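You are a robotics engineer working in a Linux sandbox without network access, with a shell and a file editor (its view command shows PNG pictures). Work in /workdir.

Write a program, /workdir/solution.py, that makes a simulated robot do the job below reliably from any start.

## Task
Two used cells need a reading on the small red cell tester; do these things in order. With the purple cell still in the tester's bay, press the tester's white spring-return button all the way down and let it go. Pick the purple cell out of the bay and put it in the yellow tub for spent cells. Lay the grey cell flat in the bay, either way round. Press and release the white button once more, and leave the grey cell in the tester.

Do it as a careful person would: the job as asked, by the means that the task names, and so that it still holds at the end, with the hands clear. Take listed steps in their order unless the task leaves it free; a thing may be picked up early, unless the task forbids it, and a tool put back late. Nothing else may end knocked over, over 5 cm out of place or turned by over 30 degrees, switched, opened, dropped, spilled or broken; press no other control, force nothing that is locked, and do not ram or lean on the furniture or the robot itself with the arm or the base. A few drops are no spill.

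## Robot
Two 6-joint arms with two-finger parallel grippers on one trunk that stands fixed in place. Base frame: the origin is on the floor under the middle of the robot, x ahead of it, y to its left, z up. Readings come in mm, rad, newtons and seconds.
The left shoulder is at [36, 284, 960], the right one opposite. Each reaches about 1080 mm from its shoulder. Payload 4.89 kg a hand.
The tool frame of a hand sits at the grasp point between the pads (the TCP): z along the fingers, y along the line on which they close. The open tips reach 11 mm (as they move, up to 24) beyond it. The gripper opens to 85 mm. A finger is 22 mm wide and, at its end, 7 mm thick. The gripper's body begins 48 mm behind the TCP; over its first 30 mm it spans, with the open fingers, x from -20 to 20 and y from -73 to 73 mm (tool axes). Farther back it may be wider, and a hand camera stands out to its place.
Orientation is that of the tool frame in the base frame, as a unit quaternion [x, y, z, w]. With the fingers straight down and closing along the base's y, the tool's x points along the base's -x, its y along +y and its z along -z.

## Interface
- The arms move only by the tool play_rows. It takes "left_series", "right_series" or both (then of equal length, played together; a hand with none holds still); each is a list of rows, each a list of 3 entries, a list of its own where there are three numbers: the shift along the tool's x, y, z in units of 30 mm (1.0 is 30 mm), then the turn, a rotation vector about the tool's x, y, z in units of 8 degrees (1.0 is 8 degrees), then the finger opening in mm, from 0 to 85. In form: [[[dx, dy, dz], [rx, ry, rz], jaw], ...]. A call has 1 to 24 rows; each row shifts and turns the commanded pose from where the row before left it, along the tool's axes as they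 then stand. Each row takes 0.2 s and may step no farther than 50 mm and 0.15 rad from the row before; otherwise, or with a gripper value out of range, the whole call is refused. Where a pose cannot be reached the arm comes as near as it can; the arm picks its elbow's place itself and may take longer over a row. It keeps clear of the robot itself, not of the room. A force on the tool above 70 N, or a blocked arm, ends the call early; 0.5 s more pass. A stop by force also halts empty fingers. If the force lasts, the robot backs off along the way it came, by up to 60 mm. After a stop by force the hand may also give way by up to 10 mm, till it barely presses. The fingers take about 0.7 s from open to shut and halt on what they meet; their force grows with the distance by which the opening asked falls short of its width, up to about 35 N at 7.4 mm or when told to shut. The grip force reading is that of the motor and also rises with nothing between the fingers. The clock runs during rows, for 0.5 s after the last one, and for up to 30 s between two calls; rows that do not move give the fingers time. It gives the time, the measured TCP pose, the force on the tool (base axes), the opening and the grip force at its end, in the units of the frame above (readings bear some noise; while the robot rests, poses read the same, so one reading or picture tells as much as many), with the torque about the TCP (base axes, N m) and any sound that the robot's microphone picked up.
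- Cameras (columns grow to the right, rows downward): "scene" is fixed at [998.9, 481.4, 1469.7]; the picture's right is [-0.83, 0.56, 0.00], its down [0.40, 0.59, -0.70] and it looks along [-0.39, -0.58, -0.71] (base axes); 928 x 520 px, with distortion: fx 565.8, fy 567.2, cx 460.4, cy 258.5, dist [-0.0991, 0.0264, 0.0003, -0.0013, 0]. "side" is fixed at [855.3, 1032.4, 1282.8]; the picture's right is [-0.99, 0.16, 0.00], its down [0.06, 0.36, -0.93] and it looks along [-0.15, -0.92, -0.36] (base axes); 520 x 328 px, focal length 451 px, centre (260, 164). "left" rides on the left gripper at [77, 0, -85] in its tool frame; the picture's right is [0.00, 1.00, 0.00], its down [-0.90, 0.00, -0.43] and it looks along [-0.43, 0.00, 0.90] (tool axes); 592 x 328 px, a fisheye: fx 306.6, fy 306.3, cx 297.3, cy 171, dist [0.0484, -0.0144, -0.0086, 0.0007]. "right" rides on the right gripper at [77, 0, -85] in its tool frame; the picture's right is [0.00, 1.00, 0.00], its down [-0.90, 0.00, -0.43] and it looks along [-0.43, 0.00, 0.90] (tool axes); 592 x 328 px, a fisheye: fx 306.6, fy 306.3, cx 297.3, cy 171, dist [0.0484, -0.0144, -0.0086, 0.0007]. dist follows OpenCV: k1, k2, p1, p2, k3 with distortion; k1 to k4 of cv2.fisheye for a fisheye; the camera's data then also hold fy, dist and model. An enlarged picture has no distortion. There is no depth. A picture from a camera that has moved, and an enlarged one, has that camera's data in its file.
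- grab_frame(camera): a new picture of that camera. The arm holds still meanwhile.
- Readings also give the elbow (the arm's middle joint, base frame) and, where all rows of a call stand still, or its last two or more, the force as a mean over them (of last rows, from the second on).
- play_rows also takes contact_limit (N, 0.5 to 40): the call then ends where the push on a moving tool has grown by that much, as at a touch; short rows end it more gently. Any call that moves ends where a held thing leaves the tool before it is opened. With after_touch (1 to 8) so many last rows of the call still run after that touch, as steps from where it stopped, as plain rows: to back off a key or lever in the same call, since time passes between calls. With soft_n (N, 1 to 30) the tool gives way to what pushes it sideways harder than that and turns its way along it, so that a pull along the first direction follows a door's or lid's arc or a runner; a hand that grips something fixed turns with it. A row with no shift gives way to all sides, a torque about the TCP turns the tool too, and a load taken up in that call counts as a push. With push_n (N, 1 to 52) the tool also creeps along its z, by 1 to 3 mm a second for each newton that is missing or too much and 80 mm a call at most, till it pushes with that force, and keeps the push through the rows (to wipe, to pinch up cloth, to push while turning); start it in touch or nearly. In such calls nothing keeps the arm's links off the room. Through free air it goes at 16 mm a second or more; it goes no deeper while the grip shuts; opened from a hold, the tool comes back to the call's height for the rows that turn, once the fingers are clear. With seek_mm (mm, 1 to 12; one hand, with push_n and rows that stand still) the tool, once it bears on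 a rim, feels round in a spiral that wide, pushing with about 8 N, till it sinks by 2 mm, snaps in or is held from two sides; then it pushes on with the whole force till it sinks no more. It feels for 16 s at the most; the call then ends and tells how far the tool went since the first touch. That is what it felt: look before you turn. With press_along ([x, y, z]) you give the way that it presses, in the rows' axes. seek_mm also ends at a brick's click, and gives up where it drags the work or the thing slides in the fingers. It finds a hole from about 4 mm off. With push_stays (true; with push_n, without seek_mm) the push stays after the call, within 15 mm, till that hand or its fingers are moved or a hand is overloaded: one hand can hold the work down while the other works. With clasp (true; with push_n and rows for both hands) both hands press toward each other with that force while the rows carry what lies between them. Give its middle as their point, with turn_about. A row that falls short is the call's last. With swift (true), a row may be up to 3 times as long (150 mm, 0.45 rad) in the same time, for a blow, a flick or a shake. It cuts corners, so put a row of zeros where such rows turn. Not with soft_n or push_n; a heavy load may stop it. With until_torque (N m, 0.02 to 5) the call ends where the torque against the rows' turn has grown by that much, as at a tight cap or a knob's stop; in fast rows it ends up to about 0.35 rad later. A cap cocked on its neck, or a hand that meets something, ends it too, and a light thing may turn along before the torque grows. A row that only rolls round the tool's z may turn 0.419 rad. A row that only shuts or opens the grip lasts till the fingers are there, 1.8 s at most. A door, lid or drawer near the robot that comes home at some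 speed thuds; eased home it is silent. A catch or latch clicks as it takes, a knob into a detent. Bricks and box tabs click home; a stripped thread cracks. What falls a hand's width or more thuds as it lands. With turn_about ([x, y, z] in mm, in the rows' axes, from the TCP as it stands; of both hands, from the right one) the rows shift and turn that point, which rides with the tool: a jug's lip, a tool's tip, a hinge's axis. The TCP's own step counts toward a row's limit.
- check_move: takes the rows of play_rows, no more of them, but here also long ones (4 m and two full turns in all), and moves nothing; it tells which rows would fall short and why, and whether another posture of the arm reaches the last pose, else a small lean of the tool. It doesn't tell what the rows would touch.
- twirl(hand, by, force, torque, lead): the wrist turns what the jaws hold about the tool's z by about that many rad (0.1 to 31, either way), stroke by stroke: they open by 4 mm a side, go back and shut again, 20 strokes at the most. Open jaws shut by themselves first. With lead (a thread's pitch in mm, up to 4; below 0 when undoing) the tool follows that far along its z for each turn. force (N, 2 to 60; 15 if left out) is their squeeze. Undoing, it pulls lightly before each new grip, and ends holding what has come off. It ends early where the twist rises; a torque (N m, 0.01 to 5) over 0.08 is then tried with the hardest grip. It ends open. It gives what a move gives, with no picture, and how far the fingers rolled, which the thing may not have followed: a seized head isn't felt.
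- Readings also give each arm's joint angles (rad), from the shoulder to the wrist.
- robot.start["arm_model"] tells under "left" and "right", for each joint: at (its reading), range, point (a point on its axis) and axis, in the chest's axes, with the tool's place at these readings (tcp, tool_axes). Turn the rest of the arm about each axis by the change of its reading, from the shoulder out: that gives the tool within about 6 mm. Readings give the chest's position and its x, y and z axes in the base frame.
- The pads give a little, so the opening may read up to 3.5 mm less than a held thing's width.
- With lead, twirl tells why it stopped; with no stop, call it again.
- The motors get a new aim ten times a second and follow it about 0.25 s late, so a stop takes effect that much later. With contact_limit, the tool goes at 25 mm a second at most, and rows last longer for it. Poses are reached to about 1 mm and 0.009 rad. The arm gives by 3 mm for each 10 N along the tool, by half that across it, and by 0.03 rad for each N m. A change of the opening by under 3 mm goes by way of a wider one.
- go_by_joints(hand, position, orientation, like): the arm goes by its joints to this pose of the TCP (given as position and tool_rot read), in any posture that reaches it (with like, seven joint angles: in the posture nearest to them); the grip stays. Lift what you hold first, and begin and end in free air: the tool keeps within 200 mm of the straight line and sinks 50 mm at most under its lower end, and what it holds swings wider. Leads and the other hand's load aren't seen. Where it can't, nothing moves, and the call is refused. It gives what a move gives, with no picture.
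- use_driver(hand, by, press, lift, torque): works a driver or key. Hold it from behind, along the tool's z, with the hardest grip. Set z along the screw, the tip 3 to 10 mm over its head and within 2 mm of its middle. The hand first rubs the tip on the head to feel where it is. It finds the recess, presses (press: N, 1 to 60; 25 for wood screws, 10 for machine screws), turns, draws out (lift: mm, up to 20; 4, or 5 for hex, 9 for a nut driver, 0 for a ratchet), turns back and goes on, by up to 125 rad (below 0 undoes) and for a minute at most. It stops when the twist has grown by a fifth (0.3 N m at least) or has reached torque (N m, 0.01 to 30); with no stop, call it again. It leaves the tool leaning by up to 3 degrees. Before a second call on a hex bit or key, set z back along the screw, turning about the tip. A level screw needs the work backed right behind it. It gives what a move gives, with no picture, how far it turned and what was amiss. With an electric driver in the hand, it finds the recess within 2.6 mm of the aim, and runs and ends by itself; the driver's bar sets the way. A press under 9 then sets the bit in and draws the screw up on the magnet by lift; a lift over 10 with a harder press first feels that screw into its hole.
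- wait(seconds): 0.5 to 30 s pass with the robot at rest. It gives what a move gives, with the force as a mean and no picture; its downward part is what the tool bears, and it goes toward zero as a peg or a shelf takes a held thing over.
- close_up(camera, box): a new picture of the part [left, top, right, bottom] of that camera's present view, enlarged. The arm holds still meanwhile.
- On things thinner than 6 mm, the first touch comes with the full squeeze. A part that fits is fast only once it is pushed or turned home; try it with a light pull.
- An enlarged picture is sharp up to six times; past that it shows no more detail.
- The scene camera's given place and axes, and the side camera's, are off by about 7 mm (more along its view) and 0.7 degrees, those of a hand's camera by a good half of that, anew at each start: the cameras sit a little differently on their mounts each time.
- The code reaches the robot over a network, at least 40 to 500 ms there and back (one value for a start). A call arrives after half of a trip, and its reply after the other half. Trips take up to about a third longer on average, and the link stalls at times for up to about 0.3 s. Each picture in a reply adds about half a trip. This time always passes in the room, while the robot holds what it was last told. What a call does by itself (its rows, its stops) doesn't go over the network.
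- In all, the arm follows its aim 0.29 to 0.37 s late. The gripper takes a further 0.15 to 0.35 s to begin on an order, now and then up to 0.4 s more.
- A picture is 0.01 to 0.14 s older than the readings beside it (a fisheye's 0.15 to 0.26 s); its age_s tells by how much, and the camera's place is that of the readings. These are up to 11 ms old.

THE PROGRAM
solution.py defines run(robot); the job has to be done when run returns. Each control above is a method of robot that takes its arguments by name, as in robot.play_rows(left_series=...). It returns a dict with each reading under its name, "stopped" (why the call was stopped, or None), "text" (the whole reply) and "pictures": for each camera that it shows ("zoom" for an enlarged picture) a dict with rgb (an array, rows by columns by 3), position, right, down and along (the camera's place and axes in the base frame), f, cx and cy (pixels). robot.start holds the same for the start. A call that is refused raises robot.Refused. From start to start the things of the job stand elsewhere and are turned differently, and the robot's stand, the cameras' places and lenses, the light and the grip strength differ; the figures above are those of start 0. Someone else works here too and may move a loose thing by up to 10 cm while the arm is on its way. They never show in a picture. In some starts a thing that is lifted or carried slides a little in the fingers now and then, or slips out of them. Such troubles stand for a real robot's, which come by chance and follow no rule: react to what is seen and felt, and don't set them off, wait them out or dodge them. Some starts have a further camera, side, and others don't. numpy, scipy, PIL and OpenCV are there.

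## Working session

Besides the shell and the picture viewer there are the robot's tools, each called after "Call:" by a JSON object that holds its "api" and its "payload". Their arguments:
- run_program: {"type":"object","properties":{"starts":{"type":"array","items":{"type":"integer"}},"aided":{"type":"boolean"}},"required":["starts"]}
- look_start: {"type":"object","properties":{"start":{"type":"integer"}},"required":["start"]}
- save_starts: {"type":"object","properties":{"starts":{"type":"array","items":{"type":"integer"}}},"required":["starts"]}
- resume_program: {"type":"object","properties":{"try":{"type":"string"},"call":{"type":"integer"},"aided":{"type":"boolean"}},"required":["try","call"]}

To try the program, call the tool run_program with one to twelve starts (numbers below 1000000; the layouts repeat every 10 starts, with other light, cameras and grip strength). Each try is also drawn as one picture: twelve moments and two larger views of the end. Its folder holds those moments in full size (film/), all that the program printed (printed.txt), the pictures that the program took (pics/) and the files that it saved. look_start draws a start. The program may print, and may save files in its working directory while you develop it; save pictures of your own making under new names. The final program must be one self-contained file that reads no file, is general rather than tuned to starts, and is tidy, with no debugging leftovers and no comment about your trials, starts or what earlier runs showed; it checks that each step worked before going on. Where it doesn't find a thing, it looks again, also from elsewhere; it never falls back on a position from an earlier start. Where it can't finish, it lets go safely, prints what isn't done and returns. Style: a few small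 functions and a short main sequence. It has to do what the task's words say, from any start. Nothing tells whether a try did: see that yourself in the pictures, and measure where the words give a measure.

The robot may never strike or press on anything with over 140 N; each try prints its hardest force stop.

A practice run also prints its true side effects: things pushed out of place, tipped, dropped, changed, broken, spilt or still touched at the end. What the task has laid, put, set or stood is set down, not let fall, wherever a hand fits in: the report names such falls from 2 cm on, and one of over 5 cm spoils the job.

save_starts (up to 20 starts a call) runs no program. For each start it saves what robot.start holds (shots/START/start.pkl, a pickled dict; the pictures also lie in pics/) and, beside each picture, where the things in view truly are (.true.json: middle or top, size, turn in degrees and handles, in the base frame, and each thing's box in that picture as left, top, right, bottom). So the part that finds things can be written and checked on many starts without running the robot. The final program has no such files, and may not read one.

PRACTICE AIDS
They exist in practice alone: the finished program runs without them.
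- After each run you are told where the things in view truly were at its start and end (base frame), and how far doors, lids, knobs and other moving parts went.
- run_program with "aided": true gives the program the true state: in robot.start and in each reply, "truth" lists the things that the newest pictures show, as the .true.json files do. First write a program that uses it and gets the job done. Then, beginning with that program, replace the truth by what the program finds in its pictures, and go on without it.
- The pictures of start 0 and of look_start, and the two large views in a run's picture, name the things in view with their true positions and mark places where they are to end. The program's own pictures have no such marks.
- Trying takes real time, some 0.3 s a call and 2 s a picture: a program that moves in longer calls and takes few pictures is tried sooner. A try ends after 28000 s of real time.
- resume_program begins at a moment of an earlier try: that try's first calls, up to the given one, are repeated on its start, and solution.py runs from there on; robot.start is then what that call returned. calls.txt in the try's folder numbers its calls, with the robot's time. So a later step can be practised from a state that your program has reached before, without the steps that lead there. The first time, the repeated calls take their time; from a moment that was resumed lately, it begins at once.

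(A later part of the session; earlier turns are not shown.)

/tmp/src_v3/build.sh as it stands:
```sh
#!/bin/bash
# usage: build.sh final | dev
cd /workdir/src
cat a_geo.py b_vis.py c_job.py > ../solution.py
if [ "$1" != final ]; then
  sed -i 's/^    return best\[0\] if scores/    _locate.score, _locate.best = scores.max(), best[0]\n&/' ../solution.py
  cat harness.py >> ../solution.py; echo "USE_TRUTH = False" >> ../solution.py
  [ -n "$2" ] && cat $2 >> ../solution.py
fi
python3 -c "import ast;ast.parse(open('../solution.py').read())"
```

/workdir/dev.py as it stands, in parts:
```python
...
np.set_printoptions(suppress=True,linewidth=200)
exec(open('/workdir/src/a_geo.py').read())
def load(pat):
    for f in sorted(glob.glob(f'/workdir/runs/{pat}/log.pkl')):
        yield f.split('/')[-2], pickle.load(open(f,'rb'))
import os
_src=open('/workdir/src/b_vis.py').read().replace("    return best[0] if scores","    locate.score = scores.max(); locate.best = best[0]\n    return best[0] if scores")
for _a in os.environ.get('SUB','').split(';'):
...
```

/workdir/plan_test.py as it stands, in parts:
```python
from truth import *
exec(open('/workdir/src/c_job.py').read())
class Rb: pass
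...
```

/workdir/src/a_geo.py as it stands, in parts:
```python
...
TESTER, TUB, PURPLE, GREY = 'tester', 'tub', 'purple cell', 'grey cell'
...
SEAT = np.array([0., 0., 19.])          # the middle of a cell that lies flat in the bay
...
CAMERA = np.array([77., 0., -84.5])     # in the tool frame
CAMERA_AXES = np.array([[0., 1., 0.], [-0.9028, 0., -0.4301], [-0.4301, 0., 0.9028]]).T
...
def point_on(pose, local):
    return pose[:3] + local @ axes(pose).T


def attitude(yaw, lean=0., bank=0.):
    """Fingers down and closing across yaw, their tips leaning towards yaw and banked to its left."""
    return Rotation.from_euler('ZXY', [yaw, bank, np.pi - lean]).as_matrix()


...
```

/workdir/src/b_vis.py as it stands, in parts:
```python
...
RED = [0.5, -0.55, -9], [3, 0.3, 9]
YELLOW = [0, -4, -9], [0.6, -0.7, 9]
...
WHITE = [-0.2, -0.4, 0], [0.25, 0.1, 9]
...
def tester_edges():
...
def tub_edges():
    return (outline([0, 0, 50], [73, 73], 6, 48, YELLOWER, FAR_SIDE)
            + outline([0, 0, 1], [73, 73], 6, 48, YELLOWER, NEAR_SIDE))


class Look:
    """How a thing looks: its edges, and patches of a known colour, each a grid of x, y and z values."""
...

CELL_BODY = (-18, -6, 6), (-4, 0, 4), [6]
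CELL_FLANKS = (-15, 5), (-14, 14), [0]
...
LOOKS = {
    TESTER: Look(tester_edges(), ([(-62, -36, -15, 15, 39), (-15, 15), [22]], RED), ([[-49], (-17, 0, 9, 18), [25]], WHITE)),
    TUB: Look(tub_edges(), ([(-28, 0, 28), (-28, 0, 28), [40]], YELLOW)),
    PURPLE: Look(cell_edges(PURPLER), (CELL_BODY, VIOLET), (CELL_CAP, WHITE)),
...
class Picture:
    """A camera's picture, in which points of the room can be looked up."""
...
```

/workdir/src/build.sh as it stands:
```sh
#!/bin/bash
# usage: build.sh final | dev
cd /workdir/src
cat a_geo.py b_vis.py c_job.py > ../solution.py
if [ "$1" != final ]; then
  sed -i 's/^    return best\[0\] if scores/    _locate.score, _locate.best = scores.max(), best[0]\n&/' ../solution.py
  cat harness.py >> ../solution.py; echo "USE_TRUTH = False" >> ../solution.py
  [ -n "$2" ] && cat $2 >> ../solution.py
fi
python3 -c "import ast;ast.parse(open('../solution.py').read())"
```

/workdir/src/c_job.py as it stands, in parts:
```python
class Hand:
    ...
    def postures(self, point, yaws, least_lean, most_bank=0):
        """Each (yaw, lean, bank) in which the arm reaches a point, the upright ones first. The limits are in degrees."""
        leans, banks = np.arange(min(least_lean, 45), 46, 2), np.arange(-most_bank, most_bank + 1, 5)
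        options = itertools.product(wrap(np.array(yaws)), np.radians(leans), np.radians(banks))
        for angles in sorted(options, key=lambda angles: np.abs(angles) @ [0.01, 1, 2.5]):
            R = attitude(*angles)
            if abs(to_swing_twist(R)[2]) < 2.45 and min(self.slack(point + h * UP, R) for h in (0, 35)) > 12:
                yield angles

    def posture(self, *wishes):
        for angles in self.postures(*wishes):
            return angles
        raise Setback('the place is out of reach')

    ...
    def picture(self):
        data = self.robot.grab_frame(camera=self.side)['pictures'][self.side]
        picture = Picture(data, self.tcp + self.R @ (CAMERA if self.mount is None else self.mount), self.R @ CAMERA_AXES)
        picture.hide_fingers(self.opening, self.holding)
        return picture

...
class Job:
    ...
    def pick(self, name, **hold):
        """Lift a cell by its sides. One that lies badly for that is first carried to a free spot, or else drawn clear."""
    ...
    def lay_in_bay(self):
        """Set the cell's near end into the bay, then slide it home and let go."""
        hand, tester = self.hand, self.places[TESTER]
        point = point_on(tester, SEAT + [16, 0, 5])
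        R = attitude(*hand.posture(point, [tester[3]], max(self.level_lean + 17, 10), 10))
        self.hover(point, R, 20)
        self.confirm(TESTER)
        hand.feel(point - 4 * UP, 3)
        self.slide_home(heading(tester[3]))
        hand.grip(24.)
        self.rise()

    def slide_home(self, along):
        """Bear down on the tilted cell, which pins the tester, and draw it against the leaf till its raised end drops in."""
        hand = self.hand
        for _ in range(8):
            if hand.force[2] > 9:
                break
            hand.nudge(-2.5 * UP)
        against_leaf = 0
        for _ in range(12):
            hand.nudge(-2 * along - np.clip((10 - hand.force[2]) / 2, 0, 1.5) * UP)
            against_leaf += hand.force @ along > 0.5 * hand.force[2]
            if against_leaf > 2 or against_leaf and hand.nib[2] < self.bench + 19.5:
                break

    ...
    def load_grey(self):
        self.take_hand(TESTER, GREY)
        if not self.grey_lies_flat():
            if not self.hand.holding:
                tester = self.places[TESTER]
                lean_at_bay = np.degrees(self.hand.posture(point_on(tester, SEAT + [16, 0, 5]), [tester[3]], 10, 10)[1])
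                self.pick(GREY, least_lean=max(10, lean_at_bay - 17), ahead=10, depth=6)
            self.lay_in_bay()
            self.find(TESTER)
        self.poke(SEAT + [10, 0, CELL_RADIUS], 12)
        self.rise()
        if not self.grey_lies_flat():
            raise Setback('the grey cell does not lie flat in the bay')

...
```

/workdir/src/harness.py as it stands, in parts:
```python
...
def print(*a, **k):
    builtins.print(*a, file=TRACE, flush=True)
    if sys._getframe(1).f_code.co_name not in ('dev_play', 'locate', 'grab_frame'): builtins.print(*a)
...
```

```bash
cd /workdir; grep -H "SHORT" runs/026_start*/trace.txt | cut -c1-220; echo; grep -v "^    plum" runs/026_start110/trace.txt | cut -c1-190 | sed -n '/take_hand\|load_grey/,$p' | grep -n "grey\|Setback\|lift\|draw" | head -90
```

```text
42: 117.2 r over<hover<lift<pick<bin_purple    [912.7 -51.5 820.4] F [ 0.1 -0.   0. ] w 23.9  
43: 119.2 r hover<lift<pick<bin_purple         [911.7 -53.6 807.5] F [0.  0.  0.4] w 23.9  
44:    locate purple cell [14] confirm<lift<pick<bin_purple [911.9 -50.0 775.8 -91 -1] truth [912.0 -50.0 776.0 -90 0] 0.81
45: 122.3 r lift<pick<bin_purple               [913.1 -51.8 788.3] F [-0.2 -0.1  0. ] w 23.9  
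46: 125.8 r lift<pick<bin_purple               [911.7 -52.3 768. ] F [ 0.3 -0.2 -0.2] w 23.9  
47: 127.7 r grip<lift<pick<bin_purple          [911.7 -52.3 768. ] F [-0.1  0.  -0.2] w 14.1  
48: 130.2 r over<rise<lift<pick<bin_purple     [912.5 -54.  820.6] F [-0.   0.2 -0.2] w 14.1  
64: 160.6 l park<take_hand<load_grey           [ 500.2  420.6 1030.1] F [0.3 0.3 0.2] w 85.3  
65: 167.1 r park<take_hand<load_grey           [ 500.7 -420.1 1034.1] F [ 0.1  0.1 -0.2] w 85.1  
66: 172.6 l look_round<find<offset_in_bay<grey_lies_flat [902.7 -26.1 838.9] F [ 0.5 -0.4 -0. ] w 85.3  
67:    locate tester [19] look_round<find<offset_in_bay<grey_lies_flat<load_grey [913.5 -50.4 750.0 1 0] truth [912.0 -50.0 750.0 0 0] 0.72
68: 177.9 l look_round<find<offset_in_bay<grey_lies_flat [877.4 -41.4 836.1] F [0.  0.3 0.1] w 85.3  
69:    locate tester [20] look_round<find<offset_in_bay<grey_lies_flat<load_grey [911.8 -47.9 750.0 0 0] truth [912.0 -50.0 750.0 0 0] 0.79
70: 183.0 l look_round<find<offset_in_bay<grey_lies_flat [880.1 -29.3 831.2] F [-0.2 -0.1 -0. ] w 85.3  
71:    locate tester [21] look_round<find<offset_in_bay<grey_lies_flat<load_grey [910.0 -51.7 750.0 -1 0] truth [912.0 -50.0 750.0 0 0] 0.75
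72:    locate tester [19] calibrate<find<offset_in_bay<grey_lies_flat<load_grey [914.1 -49.2 752.8 -0 0] truth [912.0 -50.0 750.0 0 0] 0.74
73:    locate tester [20] calibrate<find<offset_in_bay<grey_lies_flat<load_grey [911.2 -47.8 751.1 0 0] truth [912.0 -50.0 750.0 0 0] 0.80
74:    locate tester [21] calibrate<find<offset_in_bay<grey_lies_flat<load_grey [909.8 -52.0 753.4 -0 0] truth [912.0 -50.0 750.0 0 0] 0.78
75:    locate grey cell [19, 20, 21] offset_in_bay<grey_lies_flat<load_grey None truth [832.0 -333.0 757.0 126 0] 0.00
77:    locate grey cell [22] look_round<find<find_cell<pick<load_grey None truth [832.0 -333.0 757.0 126 0] 0.24
79:    locate grey cell [23] look_round<find<find_cell<pick<load_grey None truth [832.0 -333.0 757.0 126 0] 0.26
81:    locate grey cell [24] look_round<find<find_cell<pick<load_grey None truth [832.0 -333.0 757.0 126 0] 0.21
82:    locate grey cell [25] sightings<find<find_cell<pick<load_grey [1045.5 69.1 757.2 -64 -22] truth [832.0 -333.0 757.0 126 0] 0.51
84:    locate grey cell [26] look_round<find<find_cell<pick<load_grey None truth [832.0 -333.0 757.0 126 0] 0.30
86:    locate grey cell [27] look_round<find<find_cell<pick<load_grey None truth [832.0 -333.0 757.0 126 0] 0.32
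88:    locate grey cell [28] look_round<find<find_cell<pick<load_grey None truth [832.0 -333.0 757.0 126 0] 0.20
90:    locate grey cell [29] sightings<find<find_cell<pick<load_grey None truth [832.0 -333.0 757.0 126 0] 0.08
92:    locate grey cell [30] sightings<find<find_cell<pick<load_grey [824.7 -310.2 781.4 125 2] truth [832.0 -333.0 757.0 126 0] 0.71
94:    locate grey cell [31] look_round<find<find_cell<pick<load_grey [829.3 -323.6 765.6 125 2] truth [832.0 -333.0 757.0 126 0] 0.67
96:    locate grey cell [32] look_round<find<find_cell<pick<load_grey [828.0 -331.1 761.4 126 1] truth [832.0 -333.0 757.0 126 0] 0.60
98:    locate grey cell [33] look_round<find<find_cell<pick<load_grey [828.8 -332.6 767.3 127 8] truth [832.0 -333.0 757.0 126 0] 0.70
99:    locate grey cell [31, 32, 33] find<find_cell<pick<load_grey [831.9 -333.2 757.6 126 -1] truth [832.0 -333.0 757.0 126 0] 0.64
100: 269.9 l park<take_hand<pick<load_grey      [ 497.6  417.8 1032.9] F [-0.2  0.7 -0.3] w 85.3  
101: 271.3 r park<take_hand<pick<load_grey      [ 500.1 -420.2 1029.1] F [ 0.4 -0.2 -0.5] w 85.1  
102: 275.4 r over<hover<lift<pick<load_grey     [ 833.2 -334.7  819.7] F [ 0.6 -0.1  0.1] w 60.3  
103: 278.3 r hover<lift<pick<load_grey          [ 832.7 -330.1  787.5] F [-0.1  0.4  0.1] w 60.3  
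104:    locate grey cell [34] confirm<lift<pick<load_grey [831.9 -333.0 757.4 125 -1] truth [832.0 -333.0 757.0 126 0] 0.61
105: 281.2 r lift<pick<load_grey                [ 832.7 -333.5  770.6] F [-0.2 -0.1  0. ] w 60.3  
106: 284.5 r lift<pick<load_grey                [ 832.3 -333.6  752.8] F [0.1 0.  0.1] w 60.3  
107: 286.8 r grip<lift<pick<load_grey           [ 832.2 -333.7  753. ] F [-0.1 -0.1  0.2] w 51.7  
108: 289.5 r over<rise<lift<pick<load_grey      [ 831.2 -333.3  818.8] F [-0.2 -0.  -0.1] w 51.7  
109: 292.2 r over<hover<put_back<pick<load_grey [ 851.7 -148.8  821.3] F [0.2 0.3 0.1] w 51.7  
110: 295.1 r hover<put_back<pick<load_grey      [ 854.3 -150.9  790.1] F [ 0.2 -0.2  0. ] w 51.7  
111: 301.8 r put_back<pick<load_grey            [ 852.1 -153.   753.4] F [-0.5  0.  -0.2] w 51.7 stopped in row 4 ( 
112: 303.5 r grip<put_back<pick<load_grey       [ 852.1 -153.   753.4] F [ 0.  -0.  -0.1] w 61.9  
113: 306.2 r over<rise<put_back<pick<load_grey  [ 851.9 -153.2  821.3] F [-0.2 -0.3 -0.1] w 61.9  
114:Setback: the grey cell had to be moved before it could be gripped
115: 310.3 r look_round<find<offset_in_bay<grey_lies_flat [900.5 -69.3 837.2] F [ 0.4  0.1 -0.2] w 85.2  
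116:      truth: grey cell [852.0 -153.0 757.0 118 0] pic 35
117:    locate tester [35] look_round<find<offset_in_bay<grey_lies_flat<load_grey [912.1 -50.4 750.0 -1 0] truth [912.0 -50.0 750.0 0 0] 0.76
118: 315.7 r look_round<find<offset_in_bay<grey_lies_flat [886.1 -52.7 840.3] F [ 0.1  0.1 -0. ] w 85.2  
119:    locate tester [36] look_round<find<offset_in_bay<grey_lies_flat<load_grey [912.5 -50.5 750.0 -0 0] truth [912.0 -50.0 750.0 0 0] 0.83
120: 320.8 r look_round<find<offset_in_bay<grey_lies_flat [879.3 -66.7 831.1] F [-0.3  0.1  0. ] w 85.2  
121:    locate tester [37] look_round<find<offset_in_bay<grey_lies_flat<load_grey [912.0 -50.3 750.0 -0 0] truth [912.0 -50.0 750.0 0 0] 0.82
122:    locate tester [35, 36, 37] find<offset_in_bay<grey_lies_flat<load_grey [912.2 -50.4 750.0 -0 0] truth [912.0 -50.0 750.0 0 0] 0.79
123:    locate grey cell [35, 36, 37] offset_in_bay<grey_lies_flat<load_grey None truth [852.0 -153.0 757.0 118 0] 0.01
125:    locate grey cell [38] look_round<find<find_cell<pick<load_grey [851.6 -154.9 760.1 117 -2] truth [852.0 -153.0 757.0 118 0] 0.74
127:    locate grey cell [39] look_round<find<find_cell<pick<load_grey [848.8 -153.1 763.3 119 5] truth [852.0 -153.0 757.0 118 0] 0.74
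129:    locate grey cell [40] look_round<find<find_cell<pick<load_grey [849.7 -151.0 764.1 118 5] truth [852.0 -153.0 757.0 118 0] 0.77
130:    locate grey cell [38, 39, 40] find<find_cell<pick<load_grey [852.0 -153.1 757.3 118 0] truth [852.0 -153.0 757.0 118 0] 0.75
131: 345.5 r over<hover<lift<pick<load_grey     [ 856.  -163.4  819.2] F [0.  0.1 0.1] w 23.9  
132: 348.4 r hover<lift<pick<load_grey          [ 856.8 -161.9  788.9] F [ 0.1  0.1 -0. ] w 23.9  
133:      truth: grey cell [834.0 -217.0 757.0 116 154] pic 41
134:    locate grey cell [41] confirm<lift<pick<load_grey None truth [834.0 -217.0 757.0 116 154] 0.00
135:Setback: the grey cell is no longer where it was
137: 357.9 r look_round<find<offset_in_bay<grey_lies_flat [899.2 -70.6 839.1] F [ 0.1  0.1 -0. ] w 85.1  
138:    locate tester [42] look_round<find<offset_in_bay<grey_lies_flat<load_grey [912.2 -50.6 750.0 -1 0] truth [912.0 -50.0 750.0 0 0] 0.75
139: 363.3 r look_round<find<offset_in_bay<grey_lies_flat [886.3 -53.4 840.5] F [-0.2 -0.4 -0.2] w 85.1  
140:    locate tester [43] look_round<find<offset_in_bay<grey_lies_flat<load_grey [912.1 -50.2 750.0 -0 0] truth [912.0 -50.0 750.0 0 0] 0.82
141: 368.4 r look_round<find<offset_in_bay<grey_lies_flat [878.6 -66.1 832.4] F [-0.1 -0.   0.1] w 85.1  
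142:    locate tester [44] look_round<find<offset_in_bay<grey_lies_flat<load_grey [912.1 -49.9 750.0 0 0] truth [912.0 -50.0 750.0 0 0] 0.82
143:    locate tester [42, 43, 44] find<offset_in_bay<grey_lies_flat<load_grey [912.1 -50.2 750.0 -0 0] truth [912.0 -50.0 750.0 0 0] 0.80
144:    locate grey cell [42, 43, 44] offset_in_bay<grey_lies_flat<load_grey None truth [834.0 -217.0 757.0 116 154] 0.00
146:    locate grey cell [45] look_round<find<find_cell<pick<load_grey [834.1 -217.1 757.4 116 1] truth [834.0 -217.0 757.0 116 154] 0.82
148:    locate grey cell [46] look_round<find<find_cell<pick<load_grey [831.2 -217.2 762.1 117 3] truth [834.0 -217.0 757.0 116 154] 0.74
150:    locate grey cell [47] look_round<find<find_cell<pick<load_grey [832.3 -216.3 761.8 117 3] truth [834.0 -217.0 757.0 116 154] 0.76
151:    locate grey cell [45, 46, 47] find<find_cell<pick<load_grey [833.7 -217.5 757.9 116 1] truth [834.0 -217.0 757.0 116 154] 0.77
152: 393.5 r over<hover<lift<pick<load_grey     [ 836.8 -226.   819.2] F [ 0.1 -0.1  0.1] w 24.3  
153: 396.4 r hover<lift<pick<load_grey          [ 837.7 -226.8  789.6] F [ 0.3  0.2 -0.4] w 24.3  
154:    locate grey cell [48] confirm<lift<pick<load_grey [833.6 -216.5 759.4 116 1] truth [834.0 -217.0 757.0 116 154] 0.84
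155: 399.2 r lift<pick<load_grey                [ 838.5 -227.3  770.9] F [-0.  -0.1  0.1] w 24.3  
156: 402.5 r lift<pick<load_grey                [ 838.4 -224.7  752.4] F [-0.2 -0.2 -0.1] w 24.3  
157: 404.4 r grip<lift<pick<load_grey           [ 838.4 -224.7  752.4] F [-0.   0.1  0. ] w 13.8  
158: 407.1 r over<rise<lift<pick<load_grey      [ 837.8 -225.5  819. ] F [ 0.2  0.  -0. ] w 13.8  
159: 410.3 r over<hover<lay_in_bay<load_grey    [928.5 -47.5 819. ] F [ 0.4  0.1 -0.1] w 13.8  
160: 413.0 r hover<lay_in_bay<load_grey         [929.7 -52.  794.7] F [-0.4 -0.1 -0.1] w 13.8  
161:      truth: grey cell [920.0 -52.0 796.0 180 149] pic 49
162:    locate tester [49] confirm<lay_in_bay<load_grey [913.6 -50.0 748.5 -1 0] truth [912.0 -50.0 750.0 0 0] 0.85
163: 417.2 r lay_in_bay<load_grey               [926.4 -50.5 774.7] F [1.4 0.2 0.5] w 13.8 stopped in row 16  
164: 419.3 r nudge<slide_home<lay_in_bay<load_grey [926.9 -51.1 774.3] F [-0.4  0.8  3.7] w 13.8  
```

```bash
cd /workdir; grep -n "Setback\|truth:\|lift\|draw_clear\|put_back\|find<find_cell\|thud" runs/026_start17/trace.txt | grep -v "look_round" | cut -c1-190 | head -90
```

```text
48:    locate purple cell [11, 12, 13] find<find_cell<pick<bin_purple [961.9 50.3 775.9 -89 -1] truth [962.0 50.0 776.0 -90 0] 0.78
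49: 121.1 l over<hover<lift<pick<bin_purple    [960.5  53.7 820.2] F [0.  0.1 0.3] w 24.4  
50: 123.4 l hover<lift<pick<bin_purple         [960.4  53.8 807. ] F [0.4 0.1 0.1] w 24.4  
51:    locate purple cell [14] confirm<lift<pick<bin_purple [961.9 51.3 776.7 -90 -1] truth [962.0 50.0 776.0 -90 0] 0.64
52: 126.7 l lift<pick<bin_purple               [960.8  52.9 791. ] F [-0.   0.2 -0.2] w 24.4  
53: 130.5 l lift<pick<bin_purple               [962.8  52.8 766.3] F [ 0.1  0.2 -0.2] w 24.4  
54: 132.6 l grip<lift<pick<bin_purple          [962.8  52.8 766.4] F [ 0. -0.  0.] w 14.5  
55: 135.4 l over<rise<lift<pick<bin_purple     [962.8  53.3 820.4] F [-0.2  0.1  0.5] w 0.1 stopped in row 9 (left hand): the held thing left the tool; the commanded pose is now the measured
56:Setback: the cell slipped out of the fingers
58:      truth: purple cell [967.0 48.0 776.0 -92 48] pic 15
74:    locate purple cell [18, 19, 20] find<find_cell<pick<bin_purple [966.6 48.7 776.4 -92 -1] truth [967.0 48.0 776.0 -92 48] 0.77
75: 180.2 l over<hover<lift<pick<bin_purple    [964.   52.3 819.7] F [0.3 0.  0. ] w 24.0  
76: 182.4 l hover<lift<pick<bin_purple         [964.4  51.2 807.1] F [ 0.  -0.   0.3] w 24.0  
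77:    locate purple cell [21] confirm<lift<pick<bin_purple [967.1 47.3 775.4 -92 -1] truth [967.0 48.0 776.0 -92 48] 0.69
78: 185.6 l lift<pick<bin_purple               [964.1  52.2 790. ] F [ 0.2  0.  -0.2] w 24.0  
79: 189.3 l lift<pick<bin_purple               [967.7  52.  769. ] F [-0.1 -0.   0.2] w 24.0  
80: 191.2 l grip<lift<pick<bin_purple          [967.7  52.  769. ] F [0.2 0.  0.3] w 14.2  
81: 193.8 l over<rise<lift<pick<bin_purple     [968.5  52.2 819.7] F [-0.1  0.1 -0. ] w 14.2  
84:      truth: purple cell [922.0 275.0 826.0 19 62] pic 22
90:      truth: purple cell [927.0 262.0 759.0 19 45] pic 23
114:    locate grey cell [29, 30, 31] find<find_cell<pick<load_grey [834.9 -154.8 757.4 -74 -0] truth [835.0 -155.0 757.0 -74 0] 0.63
115: 281.0 l over<hover<lift<pick<load_grey     [ 832.1 -160.4  819.7] F [-0.1  0.3 -0. ] w 23.5  
116: 284.3 l hover<lift<pick<load_grey          [ 837.8 -165.1  789.3] F [-0.   0.   0.1] w 23.5  
117:    locate grey cell [32] confirm<lift<pick<load_grey [835.3 -156.6 756.0 -74 -0] truth [835.0 -155.0 757.0 -74 0] 0.69
118: 287.6 l lift<pick<load_grey                [ 838.5 -164.   771.6] F [ 0.3 -0.3 -0.1] w 23.5  
119: 291.3 l lift<pick<load_grey                [ 837.8 -165.3  750.7] F [-0.1 -0.  -0.2] w 23.5  
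120: 293.3 l grip<lift<pick<load_grey           [ 837.8 -165.2  750.6] F [ 0.  -0.2  0.1] w 14.1  
121: 296.1 l over<rise<lift<pick<load_grey      [ 829.9 -159.7  819.9] F [-0.   0.2 -0.1] w 14.1  
123:Setback: the cell slipped out of the fingers
125:      truth: grey cell [935.0 11.0 757.0 -7 0] pic 33
141:    locate grey cell [37, 38, 39] find<find_cell<pick<load_grey [934.7 11.1 759.4 -6 -1] truth [935.0 11.0 757.0 -7 0] 0.64
142: 352.2 l over<hover<lift<pick<load_grey     [934.   11.1 820. ] F [ 0.4  0.2 -0. ] w 60.1  
143: 355.3 l hover<lift<pick<load_grey          [935.   11.4 790. ] F [ 0.3 -0.3 -0.3] w 60.1  
144:    locate grey cell [40] confirm<lift<pick<load_grey None truth [935.0 11.0 757.0 -7 0] 0.17
145:Setback: the grey cell is no longer where it was
161:    locate grey cell [44, 45, 46] find<find_cell<pick<load_grey [934.1 11.2 759.0 -7 -0] truth [935.0 11.0 757.0 -7 0] 0.58
162: 404.3 l over<hover<lift<pick<load_grey     [934.   11.5 819.3] F [-0.4  0.   0. ] w 59.6  
163: 407.4 l hover<lift<pick<load_grey          [933.7  10.5 789.5] F [-0.   0.  -0.1] w 59.6  
164:    locate grey cell [47] confirm<lift<pick<load_grey None truth [935.0 11.0 757.0 -7 0] 0.15
165: 410.7 l lift<pick<load_grey                [934.5  11.9 773.8] F [ 0.2  0.  -0.1] w 59.6  
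166: 414.3 l lift<pick<load_grey                [934.7  10.2 752.5] F [-0.1 -0.1  0. ] w 59.6  
167: 416.8 l grip<lift<pick<load_grey           [934.9   9.9 752.7] F [-0.1 -0.   0.4] w 51.5  
168: 419.6 l over<rise<lift<pick<load_grey      [935.    9.8 818.6] F [-0.3  0.3 -0.2] w 51.5  
169: 423.1 l over<hover<put_back<pick<load_grey [902.5 -70.3 820.7] F [ 0.2  0.  -0.3] w 51.5  
170: 426.2 l hover<put_back<pick<load_grey      [902.9 -70.5 789.8] F [0.1 0.  0. ] w 51.5  
171: 433.3 l put_back<pick<load_grey            [901.3 -70.  752.9] F [ 0.5 -0.2  0.2] w 51.5 stopped in row 3 ( 
172: 435.0 l grip<put_back<pick<load_grey       [901.2 -70.1 753. ] F [0.1 0.2 0.1] w 62.2  
173: 437.8 l over<rise<put_back<pick<load_grey  [901.2 -69.6 818.9] F [-0.2  0.1 -0.1] w 62.2  
174:Setback: the grey cell had to be moved before it could be gripped
176:      truth: grey cell [901.0 -70.0 757.0 50 0] pic 48
190:    locate grey cell [51, 52, 53] find<find_cell<pick<load_grey [900.2 -69.8 758.3 50 -0] truth [901.0 -70.0 757.0 50 0] 0.63
191: 479.7 l over<hover<lift<pick<load_grey     [903.1 -59.6 819.7] F [-0.1 -0.2 -0.3] w 24.2  
192: 482.7 l hover<lift<pick<load_grey          [903.5 -59.6 789.4] F [-0.2 -0.   0.1] w 24.2  
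193:    locate grey cell [54] confirm<lift<pick<load_grey [901.5 -69.2 756.8 50 -0] truth [901.0 -70.0 757.0 50 0] 0.62
194: 486.0 l lift<pick<load_grey                [903.2 -59.5 771.4] F [0.3 0.1 0.1] w 24.2  
195: 489.1 l lift<pick<load_grey                [908.2 -63.5 754. ] F [-1.1  0.6  1.6] w 24.2 stopped in row 12  
196: 491.0 l grip<lift<pick<load_grey           [908.2 -63.5 754.2] F [0.2 0.1 0.4] w 14.3  
197: 493.8 l over<rise<lift<pick<load_grey      [907.9 -63.5 819.3] F [-0.2 -0.  -0.4] w 14.3  
200:      truth: grey cell [967.0 50.0 794.0 0 24] pic 55
215:      truth: grey cell [958.0 50.0 772.0 0 22] pic 56
216:      truth: tester [958.0 50.0 750.0 0 0] pic 56
230:      truth: grey cell [958.0 50.0 769.0 0 22] pic 60
```

```bash
cd /workdir; grep -n "grey cell \[0\]\|grey cell \[2[2-9]\]\|look_round<find<find_cell<pick \|overviews\|look_round<find<find_cell" runs/026_start110/trace.txt | cut -c1-170 | sed -n 1,36p; echo; grep -H "locate grey cell \[0\]" runs/026_start*/trace.txt | cut -c1-170; python3 - <<'E'
import json,glob
seen={}
for s in range(10):
    for f in glob.glob(f'/workdir/shots/{s}/pics/*.true.json'):
        d=json.load(open(f)); d=d if isinstance(d,list) else d.get('things',d)
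        for t in d:
            if 'foot_top_z' in t and t['foot_top_z'][1]>800 and t['centre'][0]<1200: seen[(s,t['name'])]=(t['centre'],t['size'],t['yaw'],t['foot_top_z'])
for k,v in sorted(seen.items()): print(k,v)
E
```

```text
4:    locate grey cell [0] __init__ [1045.3 68.9 757.3 -65 -22] truth [832.0 -333.0 757.0 126 0] 0.51
44:  98.0 r look_round<find<find_cell<pick     [904.1 -91.3 837.8] F [ 0.3 -0.   0.2] w 85.4  
45:    locate purple cell [11] look_round<find<find_cell<pick<bin_purple [911.6 -55.6 782.8 -91 2] truth [912.0 -50.0 776.0 -90 0] 0.83
46: 103.3 r look_round<find<find_cell<pick     [887.1 -57.1 841.4] F [-0.1 -0.1  0. ] w 85.4  
47:    locate purple cell [12] look_round<find<find_cell<pick<bin_purple [910.9 -50.3 777.7 -93 4] truth [912.0 -50.0 776.0 -90 0] 0.85
48: 108.3 r look_round<find<find_cell<pick     [877.4 -66.8 830.9] F [ 0.3  0.2 -0.2] w 85.4  
49:    locate purple cell [13] look_round<find<find_cell<pick<bin_purple [911.6 -49.9 775.7 -92 6] truth [912.0 -50.0 776.0 -90 0] 0.92
88: 193.4 l look_round<find<find_cell<pick     [1017.    88.8  833.5] F [0.2 0.4 0. ] w 85.3  
89:    locate grey cell [22] look_round<find<find_cell<pick<load_grey None truth [832.0 -333.0 757.0 126 0] 0.24
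90: 198.6 l look_round<find<find_cell<pick     [996.4  77.4 825.7] F [ 0.1  0.  -0.1] w 85.3  
91:    locate grey cell [23] look_round<find<find_cell<pick<load_grey None truth [832.0 -333.0 757.0 126 0] 0.26
92: 203.8 l look_round<find<find_cell<pick     [1012.4   81.5  831.4] F [0.2 0.  0.4] w 85.3  
93:    locate grey cell [24] look_round<find<find_cell<pick<load_grey None truth [832.0 -333.0 757.0 126 0] 0.21
94:    locate grey cell [25] sightings<find<find_cell<pick<load_grey [1045.5 69.1 757.2 -64 -22] truth [832.0 -333.0 757.0 126 0] 0.51
95: 217.8 l look_round<find<find_cell<pick     [1017.8   89.   832.9] F [0.1 0.  0.1] w 85.3  
96:    locate grey cell [26] look_round<find<find_cell<pick<load_grey None truth [832.0 -333.0 757.0 126 0] 0.30
97: 222.9 l look_round<find<find_cell<pick     [996.2  79.4 828.4] F [ 0.4  0.  -0.1] w 85.3  
98:    locate grey cell [27] look_round<find<find_cell<pick<load_grey None truth [832.0 -333.0 757.0 126 0] 0.32
99: 228.3 l look_round<find<find_cell<pick     [1011.6   82.8  830.6] F [-0.   0.1 -0.2] w 85.3  
100:    locate grey cell [28] look_round<find<find_cell<pick<load_grey None truth [832.0 -333.0 757.0 126 0] 0.20
101: 233.7 l overviews<sightings<find<find_cell [802.4 250.8 985.4] F [-0.2 -0.1  0.1] w 85.3  
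102:    locate grey cell [29] sightings<find<find_cell<pick<load_grey None truth [832.0 -333.0 757.0 126 0] 0.08
103: 241.5 l overviews<sightings<find<find_cell [782.  -44.5 981.3] F [-0.3 -0.6  0.2] w 85.3  
105: 250.9 l look_round<find<find_cell<pick     [ 805.3 -267.2  827.5] F [ 0.  -0.3 -0.2] w 85.3  
106:    locate grey cell [31] look_round<find<find_cell<pick<load_grey [829.3 -323.6 765.6 125 2] truth [832.0 -333.0 757.0 126 0] 0.67
107: 256.5 l look_round<find<find_cell<pick     [ 782.8 -299.7  822.3] F [-0.1 -0.1  0. ] w 85.3  
108:    locate grey cell [32] look_round<find<find_cell<pick<load_grey [828.0 -331.1 761.4 126 1] truth [832.0 -333.0 757.0 126 0] 0.60
109: 261.3 l look_round<find<find_cell<pick     [ 797.2 -299.9  826.8] F [-0.  -0.  -0.1] w 85.3  
110:    locate grey cell [33] look_round<find<find_cell<pick<load_grey [828.8 -332.6 767.3 127 8] truth [832.0 -333.0 757.0 126 0] 0.70
136: 331.2 r look_round<find<find_cell<pick     [ 836.3 -164.4  839.3] F [-0.  -0.   0.2] w 85.2  
137:    locate grey cell [38] look_round<find<find_cell<pick<load_grey [851.6 -154.9 760.1 117 -2] truth [852.0 -153.0 757.0 118 0] 0.74
138: 336.7 r look_round<find<find_cell<pick     [ 826.  -157.6  840.5] F [-0.2  0.  -0.1] w 85.2  
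139:    locate grey cell [39] look_round<find<find_cell<pick<load_grey [848.8 -153.1 763.3 119 5] truth [852.0 -153.0 757.0 118 0] 0.74
140: 341.7 r look_round<find<find_cell<pick     [ 815.2 -166.   831.2] F [ 0.  -0.3  0.1] w 85.2  
141:    locate grey cell [40] look_round<find<find_cell<pick<load_grey [849.7 -151.0 764.1 118 5] truth [852.0 -153.0 757.0 118 0] 0.77
157: 379.0 r look_round<find<find_cell<pick     [ 837.2 -164.5  838.2] F [ 0.2 -0.  -0. ] w 85.1  

runs/026_start10/trace.txt:    locate grey cell [0] __init__ [841.8 -326.5 783.0 132 -7] truth [832.0 -333.0 757.0 126 0] 0.80
runs/026_start11/trace.txt:    locate grey cell [0] __init__ [930.8 -369.8 757.3 -17 15] truth [926.0 -378.0 757.0 -30 0] 0.67
runs/026_start110/trace.txt:    locate grey cell [0] __init__ [1045.3 68.9 757.3 -65 -22] truth [832.0 -333.0 757.0 126 0] 0.51
runs/026_start12/trace.txt:    locate grey cell [0] __init__ [915.1 -235.8 760.2 110 2] truth [917.0 -236.0 757.0 111 0] 0.80
runs/026_start13/trace.txt:    locate grey cell [0] __init__ [831.4 -95.6 782.8 -22 -0] truth [829.0 -83.0 757.0 -21 0] 0.79
runs/026_start14/trace.txt:    locate grey cell [0] __init__ [1012.1 -163.0 781.7 25 -3] truth [1009.0 -180.0 757.0 28 0] 0.76
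runs/026_start15/trace.txt:    locate grey cell [0] __init__ [1022.2 -294.1 757.0 7 34] truth [996.0 -306.0 757.0 -29 0] 0.83
runs/026_start16/trace.txt:    locate grey cell [0] __init__ [766.6 -45.6 781.1 24 -3] truth [769.0 -37.0 757.0 21 0] 0.83
runs/026_start17/trace.txt:    locate grey cell [0] __init__ [844.2 -143.1 783.0 -68 9] truth [835.0 -155.0 757.0 -74 0] 0.80
runs/026_start18/trace.txt:    locate grey cell [0] __init__ [831.1 -246.4 757.0 144 -4] truth [832.0 -253.0 757.0 138 0] 0.82
runs/026_start19/trace.txt:    locate grey cell [0] __init__ [1001.3 -312.9 758.4 -30 -9] truth [982.0 -323.0 757.0 -19 0] 0.76
```

```bash
cd /workdir; src/build.sh final; awk 'length>120{print FNR": "$0}' solution.py; python3 - <<'E'
def edit(p,pairs):
    s=open(p).read()
    for a,b in pairs:
        assert s.count(a)==1,a
        s=s.replace(a,b)
    open(p,'w').write(s)
edit('src/b_vis.py',[('''    TESTER: Look(tester_edges(), ([(-62, -36, -15, 15, 39), (-15, 15), [22]], RED), ([[-49], (-17, 0, 9, 18), [25]], WHITE)),
''','''    TESTER: Look(tester_edges(), (TESTER_CASE, RED), (TESTER_PANEL, WHITE)),
'''),
('''Look(tub_edges(), ([(-28, 0, 28), (-28, 0, 28), [40]], YELLOW))''','''Look(tub_edges(), (TUB_MOUTH, YELLOW))'''),
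('''CELL_BODY = (-18''','''TESTER_CASE = (-62, -36, -15, 15, 39), (-15, 15), [22]
TESTER_PANEL = [-49], (-17, 0, 9, 18), [25]
TUB_MOUTH = (-28, 0, 28), (-28, 0, 28), [40]
CELL_BODY = (-18''')])
edit('src/c_job.py',[
('''"""Each (yaw, lean, bank) in which the arm reaches a point, the upright ones first. The limits are in degrees."""''',
 '''"""Each (yaw, lean, bank) in which the arm reaches a point, the upright ones first. Limits are in degrees."""'''),
('''        picture = Picture(data, self.tcp + self.R @ (CAMERA if self.mount is None else self.mount), self.R @ CAMERA_AXES)
''','''        mount = CAMERA if self.mount is None else self.mount
        picture = Picture(data, self.tcp + self.R @ mount, self.R @ CAMERA_AXES)
'''),
('''"""Bear down on the tilted cell, which pins the tester, and draw it against the leaf till its raised end drops in."""''',
 '''"""Bear down on the tilted cell, pinning the tester, and draw it against the leaf till its far end drops in."""'''),
('''                lean_at_bay = np.degrees(self.hand.posture(point_on(tester, SEAT + [16, 0, 5]), [tester[3]], 10, 10)[1])
                self.pick(GREY, least_lean=max(10, lean_at_bay - 17), ahead=10, depth=6)
''','''                _, lean_at_bay, _ = self.hand.posture(point_on(tester, ENTRY), [tester[3]], 10, 10)
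                self.pick(GREY, least_lean=max(10, np.degrees(lean_at_bay) - ENTRY_TILT), ahead=10, depth=6)
'''),
('''        point = point_on(tester, SEAT + [16, 0, 5])
        R = attitude(*hand.posture(point, [tester[3]], max(self.level_lean + 17, 10), 10))
''','''        point = point_on(tester, ENTRY)
        R = attitude(*hand.posture(point, [tester[3]], max(self.level_lean + ENTRY_TILT, 10), 10))
''')])
edit('src/a_geo.py',[('''REST = ''','''ENTRY = SEAT + [16, 0, 5]               # of the fingertips, as a held cell's near end goes into the bay
ENTRY_TILT = 17                         # of that cell, in degrees
REST = ''')])
E
src/build.sh final; echo ---; awk 'length>120{print FNR": "$0}' solution.py; python3 -c "import solution"; diff final_v1.py solution.py
```

```text
163:     TESTER: Look(tester_edges(), ([(-62, -36, -15, 15, 39), (-15, 15), [22]], RED), ([[-49], (-17, 0, 9, 18), [25]], WHITE)),
285:         """Each (yaw, lean, bank) in which the arm reaches a point, the upright ones first. The limits are in degrees."""
338:         picture = Picture(data, self.tcp + self.R @ (CAMERA if self.mount is None else self.mount), self.R @ CAMERA_AXES)
595:         """Lift a cell by its sides. One that lies badly for that is first carried to a free spot, or else drawn clear."""
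635:         """Bear down on the tilted cell, which pins the tester, and draw it against the leaf till its raised end drops in."""
---
601:         """Lift a cell by its sides. One that lies badly for that is first carried to a free spot, or else drawn clear."""
20a21,23
> ENTRY = SEAT + [16, 0, 5]               # of the fingertips, as a held cell's near end goes into the bay
> ENTRY_TILT = 17                         # of that cell, in degrees
> REST = np.array([440., 0., 70.])        # an idle hand's place, from its shoulder
153a157,159
> TESTER_CASE = (-62, -36, -15, 15, 39), (-15, 15), [22]
> TESTER_PANEL = [-49], (-17, 0, 9, 18), [25]
> TUB_MOUTH = (-28, 0, 28), (-28, 0, 28), [40]
162,163c168,169
<     TESTER: Look(tester_edges(), ([(-62, -36, -15, 15, 39), (-15, 15), [22]], RED), ([[-49], (-17, 0, 9, 18), [25]], WHITE)),
<     TUB: Look(tub_edges(), ([(-28, 0, 28), (-28, 0, 28), [40]], YELLOW)),
---
>     TESTER: Look(tester_edges(), (TESTER_CASE, RED), (TESTER_PANEL, WHITE)),
>     TUB: Look(tub_edges(), (TUB_MOUTH, YELLOW)),
254d259
<         self.home = self.nib
285c290
<         """Each (yaw, lean, bank) in which the arm reaches a point, the upright ones first. The limits are in degrees."""
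---
>         """Each (yaw, lean, bank) in which the arm reaches a point, the upright ones first. Limits are in degrees."""
338c343,344
<         picture = Picture(data, self.tcp + self.R @ (CAMERA if self.mount is None else self.mount), self.R @ CAMERA_AXES)
---
>         mount = CAMERA if self.mount is None else self.mount
>         picture = Picture(data, self.tcp + self.R @ mount, self.R @ CAMERA_AXES)
483c489
<         if self.hand.stopped:
---
>         if self.hand.stopped or np.linalg.norm(point + gap * UP - self.hand.nib) > 5:
495a502
>         """Set down what is held and draw both hands aside, clear of the bench and of each other."""
497,498c504,506
<         self.hand.jaw = 85.
<         self.hand.move(self.hand.home, attitude(0.))
---
>         for hand in self.hands:
>             hand.jaw = 85.
>             hand.move(hand.shoulder + REST, attitude(0.))
623,624c631,632
<         point = point_on(tester, SEAT + [16, 0, 5])
<         R = attitude(*hand.posture(point, [tester[3]], max(self.level_lean + 17, 10), 10))
---
>         point = point_on(tester, ENTRY)
>         R = attitude(*hand.posture(point, [tester[3]], max(self.level_lean + ENTRY_TILT, 10), 10))
633c641
<         """Bear down on the tilted cell, which pins the tester, and draw it against the leaf till its raised end drops in."""
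---
>         """Bear down on the tilted cell, pinning the tester, and draw it against the leaf till its far end drops in."""
674,675c682,683
<                 lean_at_bay = np.degrees(self.hand.posture(point_on(tester, SEAT + [16, 0, 5]), [tester[3]], 10, 10)[1])
<                 self.pick(GREY, least_lean=max(10, lean_at_bay - 17), ahead=10, depth=6)
---
>                 _, lean_at_bay, _ = self.hand.posture(point_on(tester, ENTRY), [tester[3]], 10, 10)
>                 self.pick(GREY, least_lean=max(10, np.degrees(lean_at_bay) - ENTRY_TILT), ahead=10, depth=6)
703a712
>     job.attempt(job.park)
```

```bash
cd /workdir; sed -i 's/"""Lift a cell by its sides. One that lies badly for that is first carried to a free spot, or else drawn clear."""/"""Lift a cell by its sides. One that lies badly for that is first carried to a free spot, or drawn clear."""/' src/c_job.py; src/build.sh final; awk 'length>120{print FNR": "$0}' solution.py; python3 -c "import solution"; cp solution.py final_v2.py; tail -14 solution.py
```

```text
        return False


def run(robot):
    job = Job(robot)
    steps = [('press the button with the purple cell in the bay', lambda: job.take_reading(PURPLE)),
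             ('put the purple cell in the tub', job.bin_purple),
             ('lay the grey cell in the bay', job.load_grey),
             ('press the button with the grey cell in the bay', lambda: job.take_reading(GREY))]
    job.attempt(job.park)
    while steps and job.attempt(steps[0][1]):
        steps.pop(0)
    job.attempt(job.park)
    print('Not done: ' + '; '.join(what for what, _ in steps) if steps else 'Done.')
```

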